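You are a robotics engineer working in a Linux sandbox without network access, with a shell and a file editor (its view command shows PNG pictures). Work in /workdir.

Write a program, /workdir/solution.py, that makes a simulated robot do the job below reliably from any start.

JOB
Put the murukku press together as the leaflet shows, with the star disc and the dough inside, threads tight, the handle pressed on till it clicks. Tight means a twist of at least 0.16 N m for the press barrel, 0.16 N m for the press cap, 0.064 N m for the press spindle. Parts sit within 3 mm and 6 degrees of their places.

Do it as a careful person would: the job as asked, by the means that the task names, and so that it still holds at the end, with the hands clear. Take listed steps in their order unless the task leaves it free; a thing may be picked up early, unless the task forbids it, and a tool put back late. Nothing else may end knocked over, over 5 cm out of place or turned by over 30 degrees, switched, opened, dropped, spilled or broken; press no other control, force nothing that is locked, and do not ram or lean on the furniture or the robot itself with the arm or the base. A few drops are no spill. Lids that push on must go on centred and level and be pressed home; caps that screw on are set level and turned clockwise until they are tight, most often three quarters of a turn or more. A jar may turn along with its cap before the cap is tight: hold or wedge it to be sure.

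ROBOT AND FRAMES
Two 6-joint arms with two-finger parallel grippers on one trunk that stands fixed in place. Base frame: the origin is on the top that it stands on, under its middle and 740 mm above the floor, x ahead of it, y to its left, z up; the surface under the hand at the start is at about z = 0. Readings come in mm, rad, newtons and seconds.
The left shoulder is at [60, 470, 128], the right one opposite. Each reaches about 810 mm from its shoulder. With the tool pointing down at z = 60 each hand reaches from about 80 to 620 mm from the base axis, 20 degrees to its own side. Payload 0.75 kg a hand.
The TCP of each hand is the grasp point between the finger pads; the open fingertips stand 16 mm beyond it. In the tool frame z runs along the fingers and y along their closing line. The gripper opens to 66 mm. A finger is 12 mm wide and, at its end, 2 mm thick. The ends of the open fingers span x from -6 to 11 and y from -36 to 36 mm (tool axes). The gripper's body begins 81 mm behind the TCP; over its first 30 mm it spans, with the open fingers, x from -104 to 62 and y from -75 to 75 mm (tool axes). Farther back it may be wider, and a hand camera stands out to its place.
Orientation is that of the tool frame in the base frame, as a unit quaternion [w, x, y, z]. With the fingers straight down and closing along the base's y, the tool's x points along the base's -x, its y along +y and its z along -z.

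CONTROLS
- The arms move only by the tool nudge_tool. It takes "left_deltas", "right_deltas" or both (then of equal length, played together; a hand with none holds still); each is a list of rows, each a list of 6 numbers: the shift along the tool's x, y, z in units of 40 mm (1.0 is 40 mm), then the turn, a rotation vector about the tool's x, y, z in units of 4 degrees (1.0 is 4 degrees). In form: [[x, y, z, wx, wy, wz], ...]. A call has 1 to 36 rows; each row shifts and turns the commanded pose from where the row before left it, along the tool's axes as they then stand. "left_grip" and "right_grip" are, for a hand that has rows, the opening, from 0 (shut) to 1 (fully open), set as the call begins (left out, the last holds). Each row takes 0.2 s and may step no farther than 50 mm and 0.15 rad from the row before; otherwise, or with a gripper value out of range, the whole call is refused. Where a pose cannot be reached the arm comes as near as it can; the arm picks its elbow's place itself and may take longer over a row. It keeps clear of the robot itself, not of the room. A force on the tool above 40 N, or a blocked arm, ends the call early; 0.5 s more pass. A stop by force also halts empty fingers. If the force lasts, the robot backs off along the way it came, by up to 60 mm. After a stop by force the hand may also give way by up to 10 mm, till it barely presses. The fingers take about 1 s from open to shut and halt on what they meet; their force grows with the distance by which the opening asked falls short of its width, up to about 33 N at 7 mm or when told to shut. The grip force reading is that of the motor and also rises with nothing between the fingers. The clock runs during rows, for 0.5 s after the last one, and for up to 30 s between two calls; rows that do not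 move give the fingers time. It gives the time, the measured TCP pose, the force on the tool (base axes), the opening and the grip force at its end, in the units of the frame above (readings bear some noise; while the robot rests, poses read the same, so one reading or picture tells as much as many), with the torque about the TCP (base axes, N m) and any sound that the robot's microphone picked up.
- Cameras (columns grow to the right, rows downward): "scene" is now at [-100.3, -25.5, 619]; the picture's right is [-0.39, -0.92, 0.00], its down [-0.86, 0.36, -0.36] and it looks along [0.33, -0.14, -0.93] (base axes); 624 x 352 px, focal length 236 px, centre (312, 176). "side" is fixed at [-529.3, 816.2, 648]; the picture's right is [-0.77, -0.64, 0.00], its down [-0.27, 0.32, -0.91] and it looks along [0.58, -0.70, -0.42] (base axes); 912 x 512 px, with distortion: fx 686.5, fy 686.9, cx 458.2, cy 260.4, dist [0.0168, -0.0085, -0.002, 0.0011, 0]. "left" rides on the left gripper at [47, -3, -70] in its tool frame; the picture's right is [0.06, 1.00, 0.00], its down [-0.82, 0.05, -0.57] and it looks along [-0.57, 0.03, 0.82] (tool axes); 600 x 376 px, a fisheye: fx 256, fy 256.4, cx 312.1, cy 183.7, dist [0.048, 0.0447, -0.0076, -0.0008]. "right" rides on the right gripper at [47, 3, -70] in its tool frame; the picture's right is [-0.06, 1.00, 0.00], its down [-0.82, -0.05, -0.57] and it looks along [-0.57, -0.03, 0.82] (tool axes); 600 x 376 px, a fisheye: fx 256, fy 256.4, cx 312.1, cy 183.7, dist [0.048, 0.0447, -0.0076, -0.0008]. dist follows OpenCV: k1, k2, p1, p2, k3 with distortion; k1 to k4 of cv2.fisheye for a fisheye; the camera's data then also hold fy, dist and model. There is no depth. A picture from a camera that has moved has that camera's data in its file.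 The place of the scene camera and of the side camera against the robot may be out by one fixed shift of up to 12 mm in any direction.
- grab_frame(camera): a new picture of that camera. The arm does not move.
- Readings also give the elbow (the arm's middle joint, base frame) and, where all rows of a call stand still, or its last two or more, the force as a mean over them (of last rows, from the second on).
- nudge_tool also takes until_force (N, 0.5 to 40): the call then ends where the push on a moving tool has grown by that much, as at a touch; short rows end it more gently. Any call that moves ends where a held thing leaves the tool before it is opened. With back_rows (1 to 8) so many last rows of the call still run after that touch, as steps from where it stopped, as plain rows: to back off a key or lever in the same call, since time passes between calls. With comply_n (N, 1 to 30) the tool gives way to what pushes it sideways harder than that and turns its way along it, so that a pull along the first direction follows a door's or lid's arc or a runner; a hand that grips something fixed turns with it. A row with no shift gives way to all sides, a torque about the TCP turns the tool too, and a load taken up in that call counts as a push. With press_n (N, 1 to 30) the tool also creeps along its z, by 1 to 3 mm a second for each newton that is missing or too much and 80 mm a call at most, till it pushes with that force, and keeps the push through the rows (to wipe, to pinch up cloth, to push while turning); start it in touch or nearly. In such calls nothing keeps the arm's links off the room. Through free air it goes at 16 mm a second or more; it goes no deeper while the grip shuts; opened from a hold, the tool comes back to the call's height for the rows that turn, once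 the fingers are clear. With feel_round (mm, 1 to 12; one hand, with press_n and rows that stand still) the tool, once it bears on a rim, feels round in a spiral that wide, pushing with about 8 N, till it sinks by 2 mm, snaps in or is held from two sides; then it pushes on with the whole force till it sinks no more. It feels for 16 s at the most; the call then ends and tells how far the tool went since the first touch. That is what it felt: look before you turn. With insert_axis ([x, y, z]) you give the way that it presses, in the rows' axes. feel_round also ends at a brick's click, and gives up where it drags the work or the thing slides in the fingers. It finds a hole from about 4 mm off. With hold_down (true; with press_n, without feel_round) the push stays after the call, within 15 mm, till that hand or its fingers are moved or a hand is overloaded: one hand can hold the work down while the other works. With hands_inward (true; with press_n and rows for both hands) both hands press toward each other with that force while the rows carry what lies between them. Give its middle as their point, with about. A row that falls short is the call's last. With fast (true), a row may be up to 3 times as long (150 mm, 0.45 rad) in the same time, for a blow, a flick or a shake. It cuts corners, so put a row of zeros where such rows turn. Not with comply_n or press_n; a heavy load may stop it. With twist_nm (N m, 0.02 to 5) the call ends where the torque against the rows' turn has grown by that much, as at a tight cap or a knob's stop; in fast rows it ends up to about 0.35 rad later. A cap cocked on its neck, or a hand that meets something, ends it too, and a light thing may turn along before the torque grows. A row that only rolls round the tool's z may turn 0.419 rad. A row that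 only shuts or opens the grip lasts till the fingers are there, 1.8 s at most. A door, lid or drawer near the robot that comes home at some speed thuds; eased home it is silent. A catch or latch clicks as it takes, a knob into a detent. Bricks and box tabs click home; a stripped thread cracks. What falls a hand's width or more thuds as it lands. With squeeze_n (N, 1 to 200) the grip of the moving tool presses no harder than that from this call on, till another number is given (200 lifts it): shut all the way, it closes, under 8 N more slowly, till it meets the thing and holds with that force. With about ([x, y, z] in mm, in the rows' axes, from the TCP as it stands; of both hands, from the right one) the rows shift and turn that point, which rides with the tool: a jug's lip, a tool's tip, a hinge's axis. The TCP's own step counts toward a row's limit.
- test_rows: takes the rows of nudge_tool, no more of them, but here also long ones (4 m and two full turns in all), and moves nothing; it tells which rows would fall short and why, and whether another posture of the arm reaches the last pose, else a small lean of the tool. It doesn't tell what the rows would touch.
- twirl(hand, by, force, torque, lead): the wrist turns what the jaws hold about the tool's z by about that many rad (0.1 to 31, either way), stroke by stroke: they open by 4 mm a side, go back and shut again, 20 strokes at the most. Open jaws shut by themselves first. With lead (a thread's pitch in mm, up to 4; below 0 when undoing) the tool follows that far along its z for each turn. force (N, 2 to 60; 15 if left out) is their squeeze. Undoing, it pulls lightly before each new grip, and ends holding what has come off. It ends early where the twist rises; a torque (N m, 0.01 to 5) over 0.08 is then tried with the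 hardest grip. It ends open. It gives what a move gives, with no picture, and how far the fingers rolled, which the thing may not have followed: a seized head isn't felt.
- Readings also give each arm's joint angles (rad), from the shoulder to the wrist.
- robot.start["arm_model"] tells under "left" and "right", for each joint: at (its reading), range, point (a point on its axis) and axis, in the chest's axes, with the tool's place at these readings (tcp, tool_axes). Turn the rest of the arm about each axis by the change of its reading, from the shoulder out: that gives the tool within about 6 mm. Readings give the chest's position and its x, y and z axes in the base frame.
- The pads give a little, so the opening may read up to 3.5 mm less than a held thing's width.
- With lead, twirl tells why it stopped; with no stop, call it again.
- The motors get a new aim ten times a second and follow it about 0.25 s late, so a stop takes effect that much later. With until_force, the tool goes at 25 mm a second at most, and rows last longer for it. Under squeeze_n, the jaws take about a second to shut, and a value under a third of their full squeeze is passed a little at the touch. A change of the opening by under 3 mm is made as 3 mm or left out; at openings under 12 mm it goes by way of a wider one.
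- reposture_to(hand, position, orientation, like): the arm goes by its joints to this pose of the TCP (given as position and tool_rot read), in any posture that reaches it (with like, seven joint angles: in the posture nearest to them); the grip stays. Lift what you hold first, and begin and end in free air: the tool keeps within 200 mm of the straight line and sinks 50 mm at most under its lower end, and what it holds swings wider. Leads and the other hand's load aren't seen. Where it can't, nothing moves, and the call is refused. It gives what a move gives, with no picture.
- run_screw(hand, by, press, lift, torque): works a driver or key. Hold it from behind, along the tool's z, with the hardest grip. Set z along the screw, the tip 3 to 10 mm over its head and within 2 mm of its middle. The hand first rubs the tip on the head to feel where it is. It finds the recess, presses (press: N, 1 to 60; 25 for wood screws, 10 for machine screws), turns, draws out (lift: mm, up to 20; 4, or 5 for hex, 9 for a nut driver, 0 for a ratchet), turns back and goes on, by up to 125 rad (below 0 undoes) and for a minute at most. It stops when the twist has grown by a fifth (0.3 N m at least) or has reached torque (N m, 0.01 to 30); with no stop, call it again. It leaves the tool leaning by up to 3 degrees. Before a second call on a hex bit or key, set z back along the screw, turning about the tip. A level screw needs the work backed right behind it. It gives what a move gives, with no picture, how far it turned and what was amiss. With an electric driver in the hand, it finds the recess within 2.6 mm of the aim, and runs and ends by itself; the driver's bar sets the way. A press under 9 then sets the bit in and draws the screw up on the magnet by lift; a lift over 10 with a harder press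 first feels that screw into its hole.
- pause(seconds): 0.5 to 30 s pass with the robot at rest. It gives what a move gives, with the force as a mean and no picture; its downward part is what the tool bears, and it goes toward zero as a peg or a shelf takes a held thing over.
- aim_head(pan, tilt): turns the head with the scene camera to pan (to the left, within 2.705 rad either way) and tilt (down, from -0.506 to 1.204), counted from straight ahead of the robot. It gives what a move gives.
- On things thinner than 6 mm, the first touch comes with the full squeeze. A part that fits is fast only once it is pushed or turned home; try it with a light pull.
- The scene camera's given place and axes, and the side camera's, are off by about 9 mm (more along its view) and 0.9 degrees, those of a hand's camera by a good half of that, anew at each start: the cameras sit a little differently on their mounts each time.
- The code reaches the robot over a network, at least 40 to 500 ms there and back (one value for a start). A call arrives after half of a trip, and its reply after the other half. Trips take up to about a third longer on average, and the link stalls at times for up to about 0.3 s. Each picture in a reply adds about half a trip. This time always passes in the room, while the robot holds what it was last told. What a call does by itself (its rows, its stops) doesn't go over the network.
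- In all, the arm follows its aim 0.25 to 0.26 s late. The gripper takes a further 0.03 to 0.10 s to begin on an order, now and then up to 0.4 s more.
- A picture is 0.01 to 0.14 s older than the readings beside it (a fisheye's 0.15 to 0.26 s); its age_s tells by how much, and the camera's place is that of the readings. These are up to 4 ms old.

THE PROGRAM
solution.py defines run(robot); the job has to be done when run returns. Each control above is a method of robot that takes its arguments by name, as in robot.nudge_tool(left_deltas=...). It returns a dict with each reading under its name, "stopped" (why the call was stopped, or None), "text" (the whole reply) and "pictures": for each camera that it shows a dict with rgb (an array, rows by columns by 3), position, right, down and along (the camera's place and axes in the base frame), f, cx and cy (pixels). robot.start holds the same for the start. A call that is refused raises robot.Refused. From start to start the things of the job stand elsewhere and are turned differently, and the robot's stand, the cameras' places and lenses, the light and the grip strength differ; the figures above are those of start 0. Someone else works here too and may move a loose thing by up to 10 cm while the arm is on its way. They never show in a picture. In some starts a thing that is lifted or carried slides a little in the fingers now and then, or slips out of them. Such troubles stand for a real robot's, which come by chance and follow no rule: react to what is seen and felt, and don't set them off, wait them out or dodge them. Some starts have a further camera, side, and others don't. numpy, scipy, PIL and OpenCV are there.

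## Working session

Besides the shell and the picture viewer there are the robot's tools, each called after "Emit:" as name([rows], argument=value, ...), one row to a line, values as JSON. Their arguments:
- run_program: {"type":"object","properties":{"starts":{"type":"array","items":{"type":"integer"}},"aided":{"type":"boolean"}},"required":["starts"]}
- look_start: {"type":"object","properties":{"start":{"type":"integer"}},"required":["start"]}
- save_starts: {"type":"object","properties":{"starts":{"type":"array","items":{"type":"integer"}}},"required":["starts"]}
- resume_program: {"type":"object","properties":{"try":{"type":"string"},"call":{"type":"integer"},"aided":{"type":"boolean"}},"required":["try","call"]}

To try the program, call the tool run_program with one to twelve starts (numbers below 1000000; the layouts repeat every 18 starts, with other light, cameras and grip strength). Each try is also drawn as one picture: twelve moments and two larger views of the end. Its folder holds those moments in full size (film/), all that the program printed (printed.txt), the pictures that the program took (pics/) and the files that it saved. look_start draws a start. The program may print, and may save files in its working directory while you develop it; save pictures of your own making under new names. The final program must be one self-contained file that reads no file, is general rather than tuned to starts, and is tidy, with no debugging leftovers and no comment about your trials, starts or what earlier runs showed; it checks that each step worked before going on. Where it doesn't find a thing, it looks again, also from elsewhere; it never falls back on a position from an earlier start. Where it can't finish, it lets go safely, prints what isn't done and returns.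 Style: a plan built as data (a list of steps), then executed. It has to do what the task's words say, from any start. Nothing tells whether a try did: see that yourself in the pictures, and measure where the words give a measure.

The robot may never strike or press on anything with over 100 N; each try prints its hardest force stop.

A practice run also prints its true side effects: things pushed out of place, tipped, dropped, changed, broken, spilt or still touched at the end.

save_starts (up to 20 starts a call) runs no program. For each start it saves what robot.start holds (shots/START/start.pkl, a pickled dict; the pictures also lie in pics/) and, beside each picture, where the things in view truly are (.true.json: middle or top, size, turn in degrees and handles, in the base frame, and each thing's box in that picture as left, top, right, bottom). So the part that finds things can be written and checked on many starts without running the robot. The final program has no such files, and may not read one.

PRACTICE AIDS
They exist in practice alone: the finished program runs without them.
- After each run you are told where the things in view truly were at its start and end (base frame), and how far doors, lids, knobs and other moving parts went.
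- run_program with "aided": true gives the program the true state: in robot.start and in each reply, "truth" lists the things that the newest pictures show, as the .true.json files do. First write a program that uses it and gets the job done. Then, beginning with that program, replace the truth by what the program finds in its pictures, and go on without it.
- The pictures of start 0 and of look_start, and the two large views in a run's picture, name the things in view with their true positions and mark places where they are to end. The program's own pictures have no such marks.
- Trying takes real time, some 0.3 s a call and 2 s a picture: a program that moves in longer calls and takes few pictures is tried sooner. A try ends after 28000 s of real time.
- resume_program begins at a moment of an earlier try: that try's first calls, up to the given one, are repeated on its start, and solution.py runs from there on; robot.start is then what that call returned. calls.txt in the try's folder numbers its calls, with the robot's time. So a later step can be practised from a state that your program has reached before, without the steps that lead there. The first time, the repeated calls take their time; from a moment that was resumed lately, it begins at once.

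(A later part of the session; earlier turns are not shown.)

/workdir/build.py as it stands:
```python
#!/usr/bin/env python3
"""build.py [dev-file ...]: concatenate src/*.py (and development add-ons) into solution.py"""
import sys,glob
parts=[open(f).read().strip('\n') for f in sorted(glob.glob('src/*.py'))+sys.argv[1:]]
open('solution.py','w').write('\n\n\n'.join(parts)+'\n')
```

```bash
cd /workdir && sed -n 481,960p src/70_job.py
```

```text
            return sight.coverage * len(sight.X) * sight.pixel * (1 - norm(shift) / 120)

        if square(thing.own):
            return BACK @ Pose((0, 28 * (thing.name == "handle"), 0))
        return Pose(max(upright((0, 0, 0), pose.yaw) @ lattice([0, 25, 50, -25], [0, 28], [0]), key=shown) @ pose.R)

    def bring(self, arm, thing):
        """Hold a part just over its place. Gives the tool's pose for any height of the part."""
        part, ring = PARTS[thing.name], self.ring
        support, long = self.world[part.support], thing.name == "handle"
        self.look("scene")
        self.find(ring)

        def goal(height, yaw):
            return upright((*support.top[:2], ring.pose.p[2] + height), yaw + ring.pose.yaw * long) @ thing.own.inv()

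        def lookout(yaw):
            return goal(part.entry + 22, yaw) @ aside

        aside = self.step_aside(arm, goal(part.entry + 22, 0), support)
        yaw = arm.choose({yaw: [goal(part.rest, yaw), lookout(yaw), goal(part.entry + 14, yaw)] for yaw in YAWS},
                         self.press, penalty=lambda yaw: 100 * (long and abs(wrap(yaw, np.pi)) > DEG),
                         roll=-WOUND * arm.clockwise if part.turns and self.can_turn(arm) else None)
        arm.travel(lookout(yaw))
        ring.unsettle(2, 2)
        seen = self.watch(arm, support)
        arm.reach(goal(part.entry + 12, yaw), 1.3, tip=thing.own.p, height=2.5)
        if support not in self.look(arm.side) and not seen:
            raise Failed(f"the {support.name} cannot be made out")
        arm.reach(goal(part.entry + 3, yaw), pace=5, tip=thing.own.p)
        self.look(arm.side)
        arm.settle(goal(part.entry + 3, yaw), tip=thing.own.p)
        return lambda height: goal(height, yaw)

    def can_turn(self, arm):
        """Whether an arm can turn what it holds by rolling its wrist."""
        return arm is self.right and arm.hand.held.own.tilt > 172 * DEG

    def due_height(self, thing):
        """Where a part should sit in the press, going by how far it has been turned."""
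        part = PARTS[thing.name]
        share = min(self.turned.get(thing, 0) / (2 * np.pi * part.turns), 1) if part.turns else 1
        return part.rest + share * (part.home - part.rest)

    def expect_in_press(self, thing, play):
        place = upright(self.due_height(thing) * EZ, self.in_press(thing).yaw)
        thing.put(place, spread(play, play, play, 2 * bool(thing.shape.period)), self.ring)
        thing.shape, thing.enclosed = SHAPES[thing.name], thing.name == "disc"
        thing.as_found = thing.missed = thing.fallen = False
        self.ring.unsettle(3.5, 6)

    def check_depth(self, arm, thing):
        self.ring.unsettle(1.5, 1)
        self.look(arm.side)
        if self.in_press(thing).p[2] > PARTS[thing.name].inside or thing.pose.tilt > 4 * DEG:
            raise Failed(f"the {thing.name} did not go in")

    def views_into_press(self, thing):
        """Look down on a part in the press from two sides; yields each picture and what it confirms."""
        part = PARTS[thing.name]
        arm = min(self.arms.values(), key=lambda arm: norm(arm.hand.pose.p - thing.top - 60 * EZ))
        height = max(part.entry + 45, part.home + thing.shape.height + 22)
        first = arm.hand.pose.yaw
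        for yaws in (first + np.array([0, -0.5, 0.5]), first + np.array([2, -2, 1.3, -1.3])):
            back = Pose() if thing.name == "disc" else BACK
            poses = [hand_at(self.ring.pose @ (height * EZ), yaw) @ back for yaw in yaws]
            arm.travel(arm.choose({pose: [pose] for pose in poses}, roll=arm.links.read[5]))
            seen = self.look(arm.side, self.ring)
            yield self.pictures[arm.side], seen

    def star_offset(self, picture):
        """How far off the ring's axis a picture shows the star, were the disc lying flat."""
        points = lattice(*[spaced(-14, 14, 0.5)] * 2, [PARTS["disc"].home + 3])
        points = points[norm(points[:, :2]) < 14]
        pixels = picture.project(self.world.camera(picture).pose.local(self.ring.pose @ points))
        hole = picture.sample(picture.material("yellow|brass|bright"), pixels) < 0.5
        return norm(points[hole, :2].mean(0)) if 0.04 < hole.mean() < 0.35 else np.inf

    def sits(self, thing):
        """Whether a part that has been let go shows where it should be in the press."""
        views, height, before = self.views_into_press(thing), self.due_height(thing), self.ring.pose
        if thing.name == "disc":
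            return all(self.star_offset(picture) < 2 for picture, _ in views)
        play = 7 if thing.name in ("dough", "piston") else 3
        for _, seen in views:
            if norm(self.ring.pose.p - before.p) > 12:
                # The press seems to stand elsewhere when the part lies beside its axis.
                self.ring.put(before, spread(4, 0.3, 0.2, 4))
            elif thing in seen and abs(self.in_press(thing).p[2] - height) < play:
                return True
        return False

    def inspect(self, thing):
        for _ in range(2):
            if self.sits(thing):
                return
            self.look("scene")
        if thing.name != "handle":
            self.lose(thing)
        raise Failed(f"the {thing.name} does not sit in its place")

    def fell_in(self, thing):
        """Whether a part that was dropped over the press has come to rest in its place."""
        if thing.base is None or self.holder(thing) or not self.over_press(thing):
            return False
        self.examine(thing)
        place = self.in_press(thing)
        if thing.missed or (norm(place.p[:2]) < 5 and place.tilt < 4 * DEG):
            self.expect_in_press(thing, 1.5)
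            if self.sits(thing):
                return True
            self.lose(thing)
        return False

    def put_in(self, name):
        """Lower a loose part into the press as far as the fingers allow, and let it go."""
        part, thing = PARTS[name], self.world[name]
        if thing.parent is not self.ring and not self.fell_in(thing):
            arm = self.fetch(thing)
            goal = self.bring(arm, thing)
            height = part.rest
            if not square(thing.own):
                fingers = thing.own.local(hand_shape(0).surface)
                height = self.world[part.support].shape.height + PARTS[part.support].home + 2
                height -= fingers[norm(fingers[:, :2]) < 40, 2].min()
            if part.inside < part.entry:
                arm.slide(goal(part.entry - 10), 4, free=False)
                self.check_depth(arm, thing)
            arm.slide(goal(height), 6, free=False)
            arm.press(0)
            self.let_go(arm)
            self.expect_in_press(thing, 2.5)
            arm.slide(arm.hand.pose.raised(max(part.entry - height, 0) + 25))
        self.inspect(thing)
        thing.enclosed = True

    def dough_offset(self):
        """How far the dough stands off the barrel's axis, going by the dark bevel round its top."""
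        shifts = lattice(*[spaced(-4.5, 4.5, 0.25)] * 2, [0])
        shifts, barrel, contrast = shifts[norm(shifts) < 4.5], self.world["barrel"], 0
        for picture, _ in self.views_into_press(self.world["dough"]):
            eye, feet = self.world.camera(picture).pose, barrel.top - barrel.shape.height * EZ + shifts[:, None]
            for light, dark, height in ((14.2, 15.6, 70), (19.4, 18, 66)):
                pixels = [picture.project(eye.local(feet + circle(radius, height, 48))) for radius in (light, dark)]
                tones = [np.log(4 + picture.sample(picture.tones[..., 0], at)) for at in pixels]
                contrast += np.tanh(5 * (tones[0] - tones[1])).mean(1)
        return shifts[np.argmax(contrast)]

    def tap(self, offset):
        """Reach down round the barrel and tap it toward the dough, which lags behind. Then push it back."""
        barrel, around = self.world["barrel"], self.world.standing(self.press)
        toward, length = np.arctan2(offset[1], offset[0]), 45 + 3 * norm(offset)

        def goal(key, shift, rise=0):
            way, facing, pitch = key
            return hand_at(barrel.pose @ ((41 + rise) * EZ) + shift * heading(way), way + facing, pitch)

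        def clear(way):
            swept = np.vstack([self.ring.pose.shifted(s * heading(way)) @ self.ring.shape.surface for s in (-5, 8, 18)])
            return all(shape.gap(at.local(swept)) > 0 for shape, at in around)

        ways = filter(clear, toward + np.array([0, 20, -20, 40, -40]) * DEG)
        keys = itertools.product(ways, (np.pi / 2, -np.pi / 2), (10 * DEG, 25 * DEG))
        options = {key: [goal(key, -12), goal(key, 24), goal(key, 0, 92)] for key in keys}
        arm, key = self.choose_arm(self.world["dough"], options, but=self.press, width=lambda _: 66,
                                   penalty=lambda key: 60 * abs(key[0] - toward))
        arm.grip(66)
        arm.travel(goal(key, 0, 92))
        self.watch(arm, barrel)
        arm.settle(goal(key, 0, 92), 2, height=4)
        arm.slide(goal(key, 0))
        self.ring.unsettle(5, 4)
        arm.slide(goal(key, -12), 5, free=False)
        arm.flick(length * heading(key[0]))
        for shift, rise, pace in ((-12, 0, 5), (0, 0, 8), (0, 92, 12)):
            arm.slide(goal(key, shift, rise), pace, free=False)

    def centre_dough(self):
        """The dough has some play in the barrel, and may have landed against its wall."""
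        while self.taps_left:
            self.taps_left -= 1
            offset = self.dough_offset()
            if norm(offset) < 2:
                return
            self.tap(offset)
        print("The dough may stand off the barrel's middle.")

    def set_on(self, name):
        """Set a part level on its thread or peg. A hand that can turn it keeps hold of it."""
        part, thing = PARTS[name], self.world[name]
        if thing not in self.turned and self.fell_in(thing):
            self.turned[thing] = 0.0
        if thing not in self.turned:
            arm = self.fetch(thing)
            goal = self.bring(arm, thing)
            self.world.heard = ""
            arm.slide(goal(part.rest), 4, free=False)
            arm.press(4)
            arm.press(4)
            self.check_depth(arm, thing)
            self.turned[thing] = 0.0
            if not self.can_turn(arm):
                self.leave(arm)

    def leave(self, arm):
        """Let go of a part that sits on its thread or peg, and rise clear of it."""
        arm.press(0)
        thing = arm.hand.held
        part, slanting = PARTS[thing.name], not square(thing.own)
        self.let_go(arm, None if slanting else 66)
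        self.expect_in_press(thing, 0.3)
        pose = arm.hand.pose
        arm.slide(drawn_back(pose, 50) if slanting else pose.raised(thing.shape.height + 20 - part.grasp), 8)

    # Screwing

    def wedge_pose(self, place, least=2):
        """Where, in the ring's axes, the shut left fingers best keep a wing from turning clockwise."""
        arm, rated = self.left, {}
        obstacles = self.world.standing(self.press + [self.world["barrel"]])
        for pose, gap in WEDGES:
            points = np.vstack([withdrawn(place @ pose, back) @ hand_shape(0).surface for back in (0, 40)])
            room = min(shape.gap(at.local(points)) for shape, at in obstacles)
            angles = arm.posture_for(place @ pose) if room > least else None
            if angles is not None and arm.posture_for(withdrawn(place @ pose, 40)) is not None:
                rated[pose] = min(room / 2, gap) - 20 * max(0.6 - angles[4], 0)
        return max(rated, key=rated.get, default=None)

    def wedge(self):
        """Have the left fingers stand before a wing of the ring, if there is room for them."""
        arm, ring = self.left, self.ring
        off = norm((ring.pose @ self.wedged).p - arm.hand.pose.p) if self.wedged else np.inf
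        if off > 15:
            self.unwedge()
            pose = self.wedge_pose(ring.pose)
            if pose is None:
                return self.park(arm)
            arm.grip(0, 10)
            arm.travel(withdrawn(ring.pose @ pose, 40))
            ring.unsettle(2, 5)
            self.watch(arm, ring)
            self.wedged = pose.shifted(4 * unit(np.cross(EZ, pose.p)))
            arm.reach(withdrawn(ring.pose @ pose, 15), 1.5, height=2)
            self.watch(arm, ring)
            arm.reach(ring.pose @ pose, 2, pace=6)
        if off > 5:
            arm.reach(ring.pose @ self.wedged, 1.5, pace=6)

    def unwedge(self):
        if self.wedged:
            self.wedged, pose = None, self.left.hand.pose
            aside = 8 * unit(np.cross(pose.p - self.ring.pose.p, EZ))
            self.left.slide(withdrawn(pose, 40).shifted(aside), free=False)

    def grip_in_press(self, thing, roll):
        """Take a centred grip from above on a part in the press, at about a given roll of the wrist."""
        arm, grasp = self.right, PARTS[thing.name].grasp

        def along(yaw):
            return yaw + wrap(thing.pose.yaw - yaw, np.pi) * bool(thing.shape.period)

        if arm.hand.width < 64:
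            arm.grip(66)
        angles = arm.posture_over(thing.top + 20 * EZ, roll)
        if angles is not None:
            yaw = arm.pose_at(angles).yaw
            angles[5] -= (along(yaw) - yaw) * arm.clockwise
        arm.travel(angles)
        self.watch(arm, thing)
        yaw = along(arm.hand.pose.yaw)
        arm.settle(hand_at(thing.top + 20 * EZ, yaw), 1.5, height=3)
        arm.reach(hand_at(thing.pose @ (grasp * EZ), yaw), 1.3, pace=6)
        self.take_hold(arm, thing, PARTS[thing.name].width)

    def stroke(self, thing):
        """Turn the held part as far as the wrist goes. Tells if the full twist was met."""
        arm, part = self.right, PARTS[thing.name]
        needed, resisted = 2 * np.pi * part.turns, False
        while (room := WOUND - arm.links.read[5] * arm.clockwise) > 0.1:
            # Unwedged, the ring is held by the table's friction. Pressing also slackens the wrist.
            arm.press(4 if self.wedged else 16)
            start, loose = arm.links.read[5], needed - 0.45 - self.turned[thing]
            slow = resisted or loose < 0.15
            angle = min(room, 1.25 if slow else loose)
            stopped = arm.turn(angle, 0.035 if slow else 0.15, (part.rest - part.home) * angle / needed,
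                               twist_nm=part.twist if slow else part.twist / 2)
            self.turned[thing] += (arm.links.read[5] - start) * arm.clockwise
            if stopped and "torque" not in stopped:
                raise Failed("the right hand met something")
            if stopped and slow:
                return True
            resisted = bool(stopped)
        return False

    def tighten(self, name):
        """Turn a part down its thread, stroke by stroke, while the left hand holds the ring."""
        arm, part, thing = self.right, PARTS[name], self.world[name]
        needed = 2 * np.pi * part.turns
        self.set_on(name)
        while self.turned[thing] < needed + 2.5 * np.pi:
            if self.wedged:
                self.look("left")
            self.wedge()
            if arm.hand.held is None:
                self.grip_in_press(thing, -WOUND * arm.clockwise)
            tight = self.stroke(thing)
            if tight and self.turned[thing] < needed - 0.7:
                break
            self.leave(arm)
            if tight:
                return
        self.take_off(thing)
        raise Failed(f"the {name} did not take its thread")

    def take_off(self, thing):
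        """Undo a part that jams or spins idly, and lift it off its thread."""
        arm, part = self.right, PARTS[thing.name]
        left = min(self.turned[thing], 2 * np.pi * part.turns) + 0.5
        while left > 0.1:
            if arm.hand.held:
                self.leave(arm)
            self.grip_in_press(thing, WOUND * arm.clockwise)
            angle = min(left, 2 * WOUND)
            arm.turn(-angle, 0.15, (part.home - part.rest) * angle / (2 * np.pi * part.turns))
            left -= angle
            self.turned[thing] = max(left - 0.5, 0)
        del self.turned[thing]
        arm.slide(arm.hand.pose.raised(part.entry - part.rest + 12), 4, free=False)

    # The handle

    def push(self, forces):
        """Bear down harder and harder. Tells if something was heard to snap home."""
        for force in forces:
            if "snap" not in self.world.heard:
                self.right.press(force)
        return "snap" in self.world.heard

    def press_home(self, name):
        """Press the handle on, in line with the ring's wings, till it clicks."""
        arm, thing = self.right, self.world[name]
        self.set_on(name)
        if "snap" not in self.world.heard:
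            self.wedge()
            if arm.hand.held is None:
                self.grip_in_press(thing, 0)
            for _ in range(3):
                self.look("left")
                skew = wrap(self.in_press(thing).yaw, np.pi)
                if abs(skew) > 2 * DEG and "snap" not in self.world.heard:
                    arm.turn(skew, max(abs(skew) / 8, 0.02))
                    self.look("right")
                else:
                    break
            self.push((7, 10, 13))
        if arm.hand.held:
            self.leave(arm)
        if "snap" not in self.world.heard:
            # The bar would slide through the grip, so the shut fingertips do the rest.
            def goal(rise, yaw):
                return hand_at(thing.top + (16 + rise) * EZ, thing.pose.yaw + yaw) @ PAD.inv()

            yaw = arm.choose({yaw: [goal(12, yaw)] for yaw in (np.pi / 2, -np.pi / 2)}, self.press, lambda _: 0)
            arm.slide(Pose(goal(12, yaw).p, arm.hand.pose.R))
            arm.travel(goal(12, yaw))
            self.watch(arm, thing)
            arm.grip(0)
            arm.reach(goal(4, yaw), pace=5)
            arm.slide(goal(-1, yaw), 3, free=False)
            snapped = self.push((5, 10, 15, 19, 23, 27, 31, 35))
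            arm.press(0)
            arm.slide(arm.hand.pose.raised(15), 6)
            arm.grip(66)
            if not snapped:
                raise Failed(f"the {name} did not click")
        thing.loosen(spread(0.5, 1.5, 1, 3))
        self.inspect(thing)

    # Ending, and getting over trouble

    def withdraw(self):
        for arm in (self.right, self.left):
            self.park(arm)

    def lose(self, thing):
        """A part has to be sought. It may lie anyhow, even on top of the press."""
        x, y, _ = middle = thing.middle
        z = PARTS[thing.name].entry if self.over_press(thing) else self.world.ground(middle[None])[0]
        thing.put(upright((x, y, z), thing.pose.yaw), spread(6, 6, 3))
        thing.shape, thing.enclosed = SHAPES[thing.name], False
        thing.as_found = thing.missed = thing.fallen = True
        self.turned.pop(thing, None)

    def note_drop(self, arm):
        thing = arm.hand.release()
        if thing in self.turned:
            self.expect_in_press(thing, 0.3)
        else:
            self.lose(thing)
        arm.grip(66)

    def recover(self, afresh):
        """Get both hands into free air and see how things stand; afresh, a held part is put down too."""
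        for arm in self.arms.values():
            arm.shun_choice()
            if arm.hand.lost_hold:
                self.note_drop(arm)
            elif arm.hand.held in self.turned:
                self.leave(arm)
        self.unwedge()
        for arm in sorted(self.arms.values(), key=lambda arm: bool(arm.hand.held)):
            self.back_off(arm)
        self.look("scene")
        for arm in self.arms.values():
            if afresh and (thing := arm.hand.held):
                self.make_way(arm)
                self.put_aside(arm)
                thing.fallen = not arm.hand.held

    def give_up(self):
        """Put down whatever is still held, and take the hands away."""
        for arm in self.arms.values():
            with contextlib.suppress(Failed, self.robot.Refused):
                if arm.hand.held:
                    self.put_aside(arm)
                self.park(arm)


# ---------------------------------------------------------------------------------------------
# The plan
# ---------------------------------------------------------------------------------------------

PLAN = [
    ("find the parts", Job.survey),
    ("stand the ring where both hands reach it", Job.make_room),
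    ("lay the star disc into the ring", Job.put_in, "disc"),
    ("set the barrel into the ring", Job.set_on, "barrel"),
    ("tighten the barrel", Job.tighten, "barrel"),
    ("put the dough into the barrel", Job.put_in, "dough"),
    ("have the dough stand in the middle", Job.centre_dough),
    ("put the piston onto the dough", Job.put_in, "piston"),
    ("set the cap onto the barrel", Job.set_on, "cap"),
    ("tighten the cap", Job.tighten, "cap"),
    ("set the spindle into the cap", Job.set_on, "spindle"),
    ("tighten the spindle", Job.tighten, "spindle"),
    ("set the handle onto the spindle", Job.set_on, "handle"),
    ("press the handle on till it clicks", Job.press_home, "handle"),
    ("take the hands away", Job.withdraw),
]
ATTEMPTS = 10


def carry_out(job, title, skill, *arguments):
    """Do one step of the plan, trying again after trouble. Tells if it was done."""
    for attempt in range(1, ATTEMPTS + 1):
        try:
            skill(job, *arguments)
            return True
        except (Failed, job.robot.Refused) as trouble:
            print(f"{title}: {trouble}")
            with contextlib.suppress(Failed, job.robot.Refused):
                job.recover(afresh=attempt % 4 == 0)
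    return False


def run(robot):
    job = Job(robot)
    for number, step in enumerate(PLAN):
        if not carry_out(job, *step):
            job.give_up()
            print("Not done:", "; ".join(title for title, *_ in PLAN[number:]))
            return
    print("The press is assembled.")
```

```bash
cd /workdir && cat dev/hook.py && cat dev/d3b.py && cat dev/res.sh && cat dev/lib.py && cat dev/show.sh && ls runs | tail -30
```

```text
import io as _io, os as _os, pickle as _pk, time as _time, traceback as _tb, builtins as _bi
_TN={'press foot ring':'ring','star disc':'disc','roll of dough':'dough','press piston':'piston','press barrel':'barrel','press cap':'cap','press spindle':'spindle','press handle':'handle','steel saucer':'saucer','spindle holder':'spindle holder','disc holder':'disc holder'}
np.set_printoptions(precision=1,suppress=True,linewidth=200)
class _P(_pk.Pickler):
    def persistent_id(s,o):
        if isinstance(o,type) and globals().get(o.__name__) is o: return ('c',o.__name__)
        if isinstance(o,Squashed): return ('q',float(o.scale[1]))
        if isinstance(o,Toppled): return ('t',next((k,toppled(k).index(o)) for k in LANDINGS if o.solids is SHAPES[k].solids))
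        if isinstance(o,Shape): return ('s',next((k for k,v in SHAPES.items() if v is o),None))
        if isinstance(o,Sight): return ('s',None)
        if isinstance(o,Recorder): return ('r',0)
class _U(_pk.Unpickler):
    def persistent_load(s,i): return globals()[i[1]] if i[0]=='c' else SHAPES.get(i[1]) if i[0]=='s' else Squashed(SHAPES['dough'],i[1]) if i[0]=='q' else (toppled(i[1])[0] if isinstance(i[1],str) else toppled(i[1][0])[i[1][1]]) if i[0]=='t' else s.robot
def dump(o,f):
    with open(f,'wb') as h: _P(h).dump(o)
def load(f,robot=None):
    u=_U(open(f,'rb')); u.robot=robot; return u.load()
class Recorder:
    def __init__(s,robot): s.real=robot; s.start=robot.start; s.Refused=robot.Refused; s.n=0; s.t=0; s.truth={}; s.log=open('calls.log','w'); s.note(robot.start); s.calls=[]
    def note(s,r):
        T=r.get('truth') or []
        for t in (T['things'] if isinstance(T,dict) else T):
            if t['name'] in _TN: s.truth[_TN[t['name']]]=(s.n,t)
    def __getattr__(s,name):
        def f(**k):
            try: r=getattr(s.real,name)(**k)
            except s.Refused as e: s.log.write(f'REFUSED {name} {e}\n'); raise
            s.n+=1; s.note(r); a={kk:(len(v) if 'deltas' in kk else np.round(v,2).tolist() if isinstance(v,(list,float)) else v) for kk,v in k.items()}
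            h=k.get('hand') or ('left' if 'left_deltas' in k else 'right'); s.t=r.get('time_s') or s.t
            keep={kk:v for kk,v in r.items() if kk not in('pictures','text','truth')}; s.calls.append((s.n,name,k,keep))
            known=('time_s','chest','head pan','left_','right_','left joints','right joints')
            extra=' | '.join(l for l in r['text'].split('\n') if l and not l.startswith(known)) if name!='grab_frame' else ''
            if name!='grab_frame':
                s.log.write(f"{s.n} {name[:5]} {str(a).replace('_deltas','').replace(chr(39),'')} t={r.get('time_s')} "+' '.join(f"{kk[0]}={r.get(h+'_'+kk)}".replace(', ',',') for kk in ('position','force','torque','width','gripper_force') if h+'_'+kk in r)+f" {extra}\n"); s.log.flush()
            return r
        return f
REC=None
_SIGHTS={}; _MATCH={}
_ee=Sight.edge_evidence
def _ee2(self,reach): _SIGHTS[self.thing.name]=self; return _ee(self,reach)
Sight.edge_evidence=_ee2
_se=Sight.search
def _se2(self,c):
    r=_se(self,c); _MATCH.setdefault(self.thing.name,[]).append((r[1],self.coverage)); return r
Sight.search=_se2
def _short(n): return n[:4]+'H'*('holder' in n)
_update=World.update
def _logged_update(self,picture,sought=()):
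    if REC is None: return _update(self,picture,sought)
    _os.makedirs('looks',exist_ok=True); name=f'looks/{REC.n:03d}_{picture.camera}'
    maps,picture.maps=picture.maps,{}
    t,c=picture.tones,picture.colour; picture.tones=picture.colour=None
    dump((self,picture,[t.name for t in sought]),name+'.pkl'); picture.maps,picture.tones,picture.colour=maps,t,c
    _SIGHTS.clear(); _MATCH.clear(); was={t:t.own for t in self.known()}
    cam=self.camera(picture); before=cam.pose; found=_update(self,picture,sought); d=before.step_to(cam.pose)
    im=cv2.resize((255*(picture.rgb[...,::-1]/255.)**.8).astype(np.uint8),None,fx=2,fy=2,interpolation=cv2.INTER_CUBIC)
    o=[]
    for t in found:
        s=_SIGHTS[t.name]
        for u in picture.project((cam.pose.inv()@t.pose)@s.X): cv2.circle(im,tuple(int(v) for v in np.round(u*2+.5)),1,(0,255,0),-1)
        n,T=REC.truth.get(t.name,(-1,None)); e=''
        if n==REC.n and 'holder' not in t.name and t.name!='saucer': e='['+','.join(f'{v:.1f}' for v in t.pose@(T['size'][2]/2*EZ)-T['centre'])+']'
        mv=was[t].step_to(t.own); big=norm(mv[:3])>4 or norm(mv[3:])>3*DEG
        o.append(f"{_short(t.name)}:{s.fitting:.2f}{e}"+(f"MOVED{mv[:3].round().astype(int).tolist()}{(mv[3:]/DEG).round().astype(int).tolist()}".replace(' ','') if big else ''))
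    cv2.imwrite(name+'.jpg',im)
    miss=[f"{_short(n)}(m{m[-1][0]:.2f},c{m[-1][1]:.1f}{',f%.2f'%_SIGHTS[n].fitting if n in _SIGHTS else ''}){'!'*self[n].missed}" for n,m in _MATCH.items() if n in self.things and self[n] not in found]
    REC.log.write(f"   LOOK {name[6:]} d={norm(d[:3]):.1f}/{norm(d[3:])/DEG:.1f} {' '.join(o)}{' MISS '+' '.join(miss) if miss else ''}\n"); REC.log.flush()
    return found
World.update=_logged_update
def note(*a):
    REC.log.write(f'>>> @{REC.n} '+' '.join(map(str,a))+'\n'); REC.log.flush()
def say(*a):
    _bi.print(f'@{REC.n}',*[x if "Traceback" in str(x) or "File" in str(x) or "TEST" in str(x) else str(x)[:90] for x in a]); note(*a)
print=say
def ty(*names): return ' '.join(f"{n[:4]}@{REC.truth[n][0]} {[int(v) for v in REC.truth[n][1]['centre'][:2]]} yaw{REC.truth[n][1]['yaw']:.0f} z{REC.truth[n][1]['foot_top_z'][0]:.0f} t{REC.truth[n][1]['tilt']}" for n in names if n in REC.truth)
def _traced(name):
    f=getattr(Job,name)
    def g(self,*a,**k):
        r=f(self,*a,**k); W=self.world
        t=next((W[x] if isinstance(x,str) else x for x in a if isinstance(x,(str,Thing))),None)
        e=f"{t.name} est{self.in_press(t).p} t{t.pose.tilt/DEG:.1f} y{self.in_press(t).yaw/DEG:.0f} turned={self.turned.get(t,0):.2f}" if t else ''
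        note(name,e,'|',ty(*dict.fromkeys([t.name if t else 'ring','ring']))); return r
    setattr(Job,name,g)
for _n in ('make_room','pick_up','examine','fetch','bring','inspect','set_on','grip_in_press','stroke','tighten','press_home','take_off'):
    _traced(_n)
_so=Job.star_offset
def _so2(self,p):
    r=_so(self,p); note('star',round(r,2)); return r
Job.star_offset=_so2
_do=Job.dough_offset
def _do2(self):
    r=_do(self); T=REC.truth; note('DOUGH',r[:2],'%.1f'%norm(r),'true',(np.array(T['dough'][1]['centre'])-T['barrel'][1]['centre'])[:2] if T else ''); return r
Job.dough_offset=_do2
_carry_out=carry_out
def carry_out(job,title,*a):
    pics,job.pictures=job.pictures,{}; dump((job,[s[0] for s in PLAN].index(title)),f'state_{REC.n}.pkl'); job.pictures=pics; note('STEP',title,f't={REC.t} cpu={_time.process_time():.0f}')
    return _carry_out(job,title,*a)
_run=run
RESUME=None
def run(robot):
    global REC
    REC=robot=Recorder(robot)
    try:
        if RESUME:
            job,first=load(RESUME,robot); REC.n=int(RESUME.split('_')[-1][:-4])
            for step in PLAN[first:]:
                if not carry_out(job,*step): job.give_up(); say('GAVE UP'); break
        else: _run(robot)
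        note('END',f't={REC.t} cpu={_time.process_time():.0f}')
    except Exception:
        say(_tb.format_exc()[-700:])
    finally:
        _pk.dump(REC.calls,open('calls.pkl','wb'))
# practice only: let chosen parts go once just over the press, off its axis, to exercise the recovery
DROP3={'piston':(9,24),'cap':(4,24)}
_bring3=Job.bring
def _bring4(self,arm,thing):
    goal=_bring3(self,arm,thing)
    if thing.name not in DROP3: return goal
    rng=np.random.default_rng(int(abs(arm.links.read[0])*1e6)); d=rng.uniform(*DROP3.pop(thing.name)); a=rng.uniform(0,7); h=rng.uniform(3,18)
    arm.slide(goal(PARTS[thing.name].entry+h)); arm.reach(goal(PARTS[thing.name].entry+h).shifted(d*heading(a)),2)
    arm.hand.held=None; arm.send([arm.command]*4,**{arm.side+'_grip':1.0}); arm.hand.held,arm.hand.held_width=thing,np.inf
    self.robot.grab_frame(camera='scene')
    raise Failed(f'TEST DROP {thing.name} d={d:.0f} h={h:.0f} -> {ty(thing.name,"ring")}')
Job.bring=_bring4
#!/bin/bash
# res.sh run call [dev files]
r=$1; n=$2; shift; shift
cd /workdir && ./build.py dev/hook.py "$@" && sed -i "s#^RESUME=None#RESUME='/workdir/runs/$r/state_$n.pkl'#" solution.py && python3 -c "import solution"
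import glob,sys,pickle,json,time
for _f in sorted(glob.glob('/workdir/src/*.py')): exec(compile(open(_f).read(),_f,'exec'))
np.set_printoptions(precision=2,suppress=True,linewidth=170)
TN={'press foot ring':'ring','star disc':'disc','roll of dough':'dough','press piston':'piston','press barrel':'barrel','press cap':'cap','press spindle':'spindle','press handle':'handle','steel saucer':'saucer','spindle holder':'spindle holder','disc holder':'disc holder','murukku press leaflet':'leaflet'}
def truth(T):
    o={}
    for t in T:
        if t['name'] in TN:
            n=TN[t['name']]; p=np.array([*t['centre'][:2],t['foot_top_z'][0]]); y=t['yaw']*DEG
            if n=='leaflet': y+=np.pi/2; p=p-82*heading(y)
            o[n]=upright(p,y)
    return o
def start_truth(st):
    return truth([t for f in glob.glob(f'/workdir/shots/{st}/pics/*.true.json') for t in json.load(open(f))['things']])
def draw(W,pic,sights=None,scale=2,patches=False):
    im=cv2.resize((255*(pic.rgb[...,::-1]/255.)**.75).astype(np.uint8),None,fx=scale,fy=scale,interpolation=cv2.INTER_CUBIC)
    for s in (W.sights if sights is None else sights):
        v=s.camera.pose.inv()@s.thing.pose
        for u in pic.project(v@s.X): cv2.circle(im,tuple(np.round((u+.5)*scale-.5).astype(int)),1,(0,255,0),-1)
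        if patches:
            for k,(m,p) in enumerate(s.patches):
                for u in pic.project(v@p): cv2.circle(im,tuple(np.round((u+.5)*scale-.5).astype(int)),1,[(0,0,255),(255,0,255),(255,255,0),(0,255,255)][k%4],-1)
    return im
_h=open('/workdir/dev/hook.py').read(); exec(_h[:_h.index('REC=None')])
def look(run,n):
    """world before the fit, the picture, and the truth of that call"""
    d=sorted(glob.glob(f'/workdir/runs/{run}*'))[0]; W,pic,things=load(glob.glob(f'{d}/looks/{int(n):03d}_*.pkl')[0])
    p=Picture.__new__(Picture); p.__dict__.update(pic.__dict__)
    im=p.rgb.astype(np.float32); r,g,b=np.moveaxis(cv2.GaussianBlur(im,(0,0),0.7),2,0)
    p.tones=np.dstack([(r+g+b)/3,r-b,g-(r+b)/2]); p.colour=np.dstack([np.log((r+4)/(g+4)),np.log((b+4)/(g+4)),np.log(g+4)])-p.table_colour
    return W,p
def looks(run):
    d=sorted(glob.glob(f'/workdir/runs/{run}*'))[0]; return sorted((int(f.split('/')[-1].split('_')[0]),f.split('_')[-1][:-4]) for f in glob.glob(d+'/looks/*.pkl'))
def polar(W,pic,pose,z,r0,r1,ppm=20):
    """plane z of a thing, unwrapped; the angle begins at the side away from the camera"""
    cam=W.camera(pic).pose; e=pose.local(cam.p); a=np.arctan2(e[1],e[0])+np.pi+np.linspace(0,2*np.pi,720)
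    r=np.arange(r0,r1,1/ppm)[:,None]; X=np.stack([r*np.cos(a),r*np.sin(a),0*r*a+z],-1)
    im=pic.sample(pic.rgb[...,::-1].copy(),pic.project(cam.local(pose@X)),cv2.INTER_CUBIC).copy()
    for k in range(int(np.ceil(r0)),int(r1)+1):
        y=int((k-r0)*ppm); im[y:y+1,::12]=(0,255,0); cv2.putText(im,str(k),(2,y+4),0,.35,(0,255,255),1)
    return im
Thing.fallen=False

class _Robot:
    start=None
def job_at(run,n):
    W,p=look(run,n); j=Job.__new__(Job); j.world=W; j.robot=_Robot(); j.arms={s:Arm(j.robot,W,s) for s in SIDE}
    j.left,j.right,j.ring=j.arms['left'],j.arms['right'],W['ring']; j.wedged=None; j.turned={}; j.origins={}; j.pictures={p.camera:p}
    return j
#!/bin/bash
# show.sh run from to [width]
awk -v a=$2 -v b=$3 '{n=-1; if($1 ~ /^[0-9]+$/) n=$1+0; else if($1=="LOOK"){split($2,x,"_"); n=x[1]+0} else if($1==">>>") n=substr($2,2)+0; if(n>=a&&n<=b) print}' $(ls -d /workdir/runs/$1* | head -1)/calls.log | sed -E 's/ (discH|spinH|sauc):[0-9.]+//g; s/ t=\[[^]]*\]//; s/nudge //; s/squeeze_n/sq/; s/^   LOOK /  L/' | cut -c1-${4:-230}
039_start39
039_start40
039_start41
039_start42
039_start43
039_start44
040_start43
041_start43
042_start45
042_start46
042_start47
042_start48
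042_start49
042_start50
042_start51
042_start52
042_start53
042_start61
046_start205
046_start54
046_start55
046_start56
046_start57
046_start61
047_start205
048_start205
049_start58
049_start59
049_start60
049_start79
```

```bash
cd /workdir && for r in 046_start55 049_start59 049_start60 049_start79; do echo == $r; cut -c1-200 runs/$r/printed.txt | head -12; ls runs/$r | grep state | tr '\n' ' '; done
```

```text
== 046_start55
@65 set the barrel into the ring: the barrel slipped out of the left hand
@125 set the barrel into the ring: TEST DROP barrel d=7 h=16 -> barr@125 [114, -13] yaw-123 z13 t5 ring@125 [113, -11] yaw-106 z0 t0
@271 put the dough into the barrel: TEST DROP dough d=18 h=8 -> doug@271 [121, -21] yaw-129 z89 t58 ring@271 [113, -11] yaw-110 z0 t0
@356 put the dough into the barrel: the dough is nowhere to be seen
@470 put the piston onto the dough: TEST DROP piston d=6 h=10 -> pist@470 [112, -14] yaw-135 z80 t70 ring@470 [111, -10] yaw-109 z0 t0
@507 put the piston onto the dough: the fingers missed the piston
@526 put the piston onto the dough: the fingers missed the piston
@550 put the piston onto the dough: the fingers missed the piston
@571 put the piston onto the dough: the fingers missed the piston
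@590 put the piston onto the dough: the fingers missed the piston
@612 put the piston onto the dough: the fingers missed the piston
@637 put the piston onto the dough: the fingers missed the piston
state_0.pkl state_12.pkl state_190.pkl state_240.pkl state_437.pkl state_441.pkl state_47.pkl == 049_start59
@68 set the barrel into the ring: TEST LAY barrel -> barr@68 [252, 70] yaw165 z-9 t90 foot -128
@204 put the dough into the barrel: TEST LAY dough -> doug@204 [354, 45] yaw-70 z0 t0 foot -23
@226 put the dough into the barrel: the dough slipped out of the left hand
@244 put the dough into the barrel: neither hand can get at the dough
@354 put the piston onto the dough: TEST DROP piston d=14 h=9 -> pist@354 [168, -18] yaw178 z80 t71 ring@354 [167, -13] yaw-109 z0 t0
@381 put the piston onto the dough: the fingers missed the piston
@413 put the piston onto the dough: the fingers missed the piston
@442 put the piston onto the dough: the fingers missed the piston
@468 put the piston onto the dough: the fingers missed the piston
@495 put the piston onto the dough: the fingers missed the piston
@523 put the piston onto the dough: the fingers missed the piston
@549 put the piston onto the dough: the fingers missed the piston
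state_0.pkl state_12.pkl state_123.pkl state_179.pkl state_310.pkl state_314.pkl state_48.pkl == 049_start60
@72 set the barrel into the ring: TEST LAY barrel -> barr@72 [229, 107] yaw-23 z-10 t90 foot -33
@207 put the dough into the barrel: TEST LAY dough -> doug@207 [241, 117] yaw-33 z0 t0 foot -20
@260 have the dough stand in the middle: the left arm fell short
@307 put the piston onto the dough: TEST DROP piston d=11 h=10 -> pist@307 [73, 33] yaw-50 z85 t65 ring@307 [74, 28] yaw-93 z0 t0
@333 put the piston onto the dough: the fingers missed the piston
@364 put the piston onto the dough: the fingers missed the piston
@395 put the piston onto the dough: the fingers missed the piston
@413 put the piston onto the dough: the right arm fell short
@442 put the piston onto the dough: the fingers missed the piston
@477 put the piston onto the dough: the fingers missed the piston
@500 put the piston onto the dough: the piston is not where it was
@518 put the piston onto the dough: the right arm fell short
state_0.pkl state_12.pkl state_133.pkl state_183.pkl state_248.pkl state_270.pkl state_49.pkl == 049_start79
@89 TEST no place
@105 set the barrel into the ring: the barrel did not go in
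@212 put the dough into the barrel: TEST LAY dough -> doug@212 [183, 47] yaw-56 z0 t0 foot -17
@284 put the piston onto the dough: TEST DROP piston d=13 h=8 -> pist@284 [125, -39] yaw-147 z86 t53 ring@284 [127, -36] yaw-60 z0 t0
@311 put the piston onto the dough: the fingers missed the piston
@346 put the piston onto the dough: the fingers missed the piston
@372 put the piston onto the dough: the fingers missed the piston
@400 put the piston onto the dough: the fingers missed the piston
@429 put the piston onto the dough: the fingers missed the piston
@457 put the piston onto the dough: the fingers missed the piston
@486 put the piston onto the dough: the fingers missed the piston
@518 put the piston onto the dough: the fingers missed the piston
state_0.pkl state_12.pkl state_126.pkl state_186.pkl state_252.pkl state_256.pkl state_40.pkl state_76.pkl 
```

```bash
cd /workdir && dev/show.sh 049_start59 352 385 200; cat sheet.py; ls runs/049_start59/looks | awk -F_ '$1>=354 && $1<=385' | tr '\n' ' '
```

```text
352 {right: 5} t=719.1 p=[162.7,12.2,156.9] f=[-0.4,-2.6,-1.8] w=12.4 g=23.0 
353 {right: 4, right_grip: 1.0} t=721.5 p=[162.6,12.7,156.9] f=[-0.7,-1.0,-1.1] w=65.7 g=0.0 
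>>> @354 put the piston onto the dough: TEST DROP piston d=14 h=9 -> pist@354 [168, -18] yaw178 z80 t71 ring@354 [167, -13] yaw-109 z0 t0
355 {right: 1, right_grip: 1.0, sq: 200} t=722.6 p=[162.6,12.7,156.9] f=[-0.1,-2.3,0.0] w=65.7 g=0.2 
356 {right: 2} t=723.6 p=[162.6,12.7,156.9] f=[-0.6,-2.0,-0.2] w=65.7 g=0.0 
  L357_scene d=0.1/0.0 cap:0.73[-0.2,0.5,-0.8] hand:0.94[-0.1,-1.2,-0.3] spin:0.95[0.7,-0.8,-0.3] barr:0.86[2.7,0.2,-0.0] ring:0.90[2.6,0.0,0.4] pist:0.74[48.4,-0.9,-94.5]MOVED[63,-25,-93][46,-90,-74]
  L358_scene d=0.1/0.0 cap:0.75[-0.2,0.5,-0.8] hand:0.94[-0.1,-1.2,-0.3] spin:0.95[0.7,-0.8,-0.3] barr:0.86[2.7,0.3,-0.0] ring:0.90[2.6,0.1,0.4] pist:0.80[48.4,-0.8,-94.6]
359 {right: 1, right_grip: 1.0, sq: 200} t=726.8 p=[162.6,12.7,156.9] f=[-0.3,-1.2,-0.8] w=65.7 g=0.0 
360 {right: 2} t=727.8 p=[162.6,12.7,156.9] f=[0.1,-1.6,-0.9] w=65.7 g=0.2 
361 {right: 25} t=733.5 p=[214.1,-7.0,92.6] f=[0.0,-2.3,-1.2] w=65.7 g=0.1 
  L362_right d=1.1/0.2 barr:0.74[2.7,0.3,-0.0] MISS pist(m0.78,c1.0)!
363 {right: 1, right_grip: 1.0, sq: 200} t=736.3 p=[214.1,-7.1,92.6] f=[-0.4,-2.3,-0.2] w=65.7 g=0.1 
364 {right: 2} t=737.4 p=[214.1,-7.1,92.6] f=[0.2,-1.8,-0.6] w=65.7 g=0.0 
365 {right: 22} t=742.5 p=[165.0,-5.5,170.6] f=[-0.3,4.6,0.0] w=65.7 g=0.0 
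  L366_right d=0.8/0.1 pist:0.66[2.1,-0.7,1.1]MOVED[0,-1,-1][-3,-5,-3] barr:0.60[2.8,0.3,-0.0] ring:0.97[2.7,0.1,0.4]
>>> @366 examine piston est[ -3.3  -0.  124.6] t172.3 y152 turned=0.00 | pist@366 [168, -18] yaw178 z80 t71 ring@366 [167, -13] yaw-109 z0 t0
367 {right: 1, right_grip: 1.0, sq: 200} t=745.5 p=[164.9,-5.6,170.4] f=[0.3,2.5,0.5] w=65.7 g=0.0 
368 {right: 2} t=746.6 p=[164.9,-5.6,170.4] f=[0.5,3.3,0.6] w=65.7 g=0.2 
369 {right: 9} t=749.0 p=[157.9,-6.4,162.0] f=[0.4,1.9,0.0] w=65.7 g=0.0 
  L370_right d=1.1/0.2 pist:0.75[-0.5,4.9,-7.4]MOVED[-1,-1,-4][8,-8,-3] spin:0.83[0.7,-0.9,-0.3] barr:0.70[2.9,0.4,-0.0] ring:0.77[2.8,0.3,0.4]
371 {right: 8} t=751.9 p=[153.1,-2.9,138.5] f=[0.2,2.7,-0.1] w=65.7 g=0.1 
372 {right: 5} t=753.5 p=[154.8,-4.3,138.5] f=[0.8,2.0,-0.2] w=65.7 g=0.0 
  L373_right d=1.4/0.2 pist:0.38[0.4,5.5,-6.9] barr:0.58[2.8,0.3,-0.0]
374 {right: 9} t=756.4 p=[160.1,0.2,120.4] f=[0.1,0.1,-0.2] w=65.7 g=0.1 
375 {right: 5} t=758.0 p=[160.0,2.5,120.8] f=[0.2,0.5,1.3] w=65.7 g=0.0 
376 {right: 5} t=759.7 p=[159.9,1.2,118.5] f=[0.2,-2.7,-0.5] w=65.7 g=0.1 
  L377_right d=0.6/0.0 barr:0.76[2.8,0.3,-0.0] MISS pist(m1.31,c1.0,f0.29)
378 {right: 1, right_grip: 0.0, sq: 25} t=762.7 p=[160.0,2.1,118.5] f=[-0.1,-0.3,-0.8] w=49.2 g=23.6 
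379 {right: 2} t=763.7 p=[160.0,2.1,118.5] f=[1.3,-0.1,0.5] w=49.2 g=23.6 
380 {right: 1, right_grip: 1.0, sq: 200} t=764.8 p=[159.9,1.1,118.2] f=[-0.1,-1.6,1.2] w=65.2 g=0.0 
381 {right: 2} t=765.8 p=[159.9,1.1,118.2] f=[-0.5,-1.1,0.0] w=65.2 g=0.2 
>>> @381 put the piston onto the dough: the fingers missed the piston
382 {right: 4} t=767.2 p=[152.9,-5.1,132.0] f=[0.3,1.2,-2.2] w=65.2 g=0.0 
383 {right: 4} t=768.7 p=[146.4,-10.3,145.5] f=[-0.6,-0.4,-1.2] w=65.2 g=0.1 
384 {right: 4} t=770.1 p=[140.4,-15.6,159.6] f=[0.2,0.1,-2.0] w=65.2 g=0.1 
  L385_scene d=0.1/0.0 cap:0.74[-0.2,0.4,-0.8] ring:0.91[2.8,0.2,0.4]
#!/usr/bin/env python3
"""sheet.py run n1 n2 ... [-c cols] [-s scale] [-r]: montage of look overlays (or raw pictures) into v/a.png"""
import sys,glob,cv2,numpy as np
a=sys.argv[1:]; cols,sc,raw=3,.5,False
for f in('-c','-s'):
    if f in a:
        i=a.index(f); v=float(a[i+1]); del a[i:i+2]
        if f=='-c': cols=int(v)
        else: sc=v
run=sorted(glob.glob(f'/workdir/runs/{a[0]}*'))[0]; ims=[]
for n in a[1:]:
    n,_,box=n.partition('@'); f=glob.glob(f'{run}/looks/{int(n):03d}_*.jpg')[0]; im=cv2.imread(f)[:752,:1200]
    im=cv2.copyMakeBorder(im,0,752-im.shape[0],0,0,cv2.BORDER_CONSTANT)
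    if box: x0,y0,x1,y1=[2*int(v) for v in box.split(',')]; im=im[y0:y1,x0:x1]
    im=cv2.resize(im,None,fx=sc,fy=sc,interpolation=cv2.INTER_AREA if sc<1 else cv2.INTER_CUBIC); cv2.putText(im,f.split('/')[-1][:-4],(4,14),0,.5,(0,255,255),1); ims.append(im)
h,w=max(i.shape[0] for i in ims),max(i.shape[1] for i in ims)
ims=[cv2.copyMakeBorder(i,0,h-i.shape[0],0,w-i.shape[1],cv2.BORDER_CONSTANT) for i in ims]
ims+=[ims[0]*0]*(-len(ims)%cols)
cv2.imwrite('/workdir/v/a.png',np.vstack([np.hstack(ims[k:k+cols]) for k in range(0,len(ims),cols)]))
357_scene.jpg 357_scene.pkl 358_scene.jpg 358_scene.pkl 362_right.jpg 362_right.pkl 366_right.jpg 366_right.pkl 370_right.jpg 370_right.pkl 373_right.jpg 373_right.pkl 377_right.jpg 377_right.pkl 385_scene.jpg 385_scene.pkl 
```

```bash
cd /workdir && python3 sheet.py 049_start59 366@200,100,440,330 370@200,100,440,330 373@200,100,440,330 377@200,100,440,330 -c 2 -s 1
```

```text
(no output)
```

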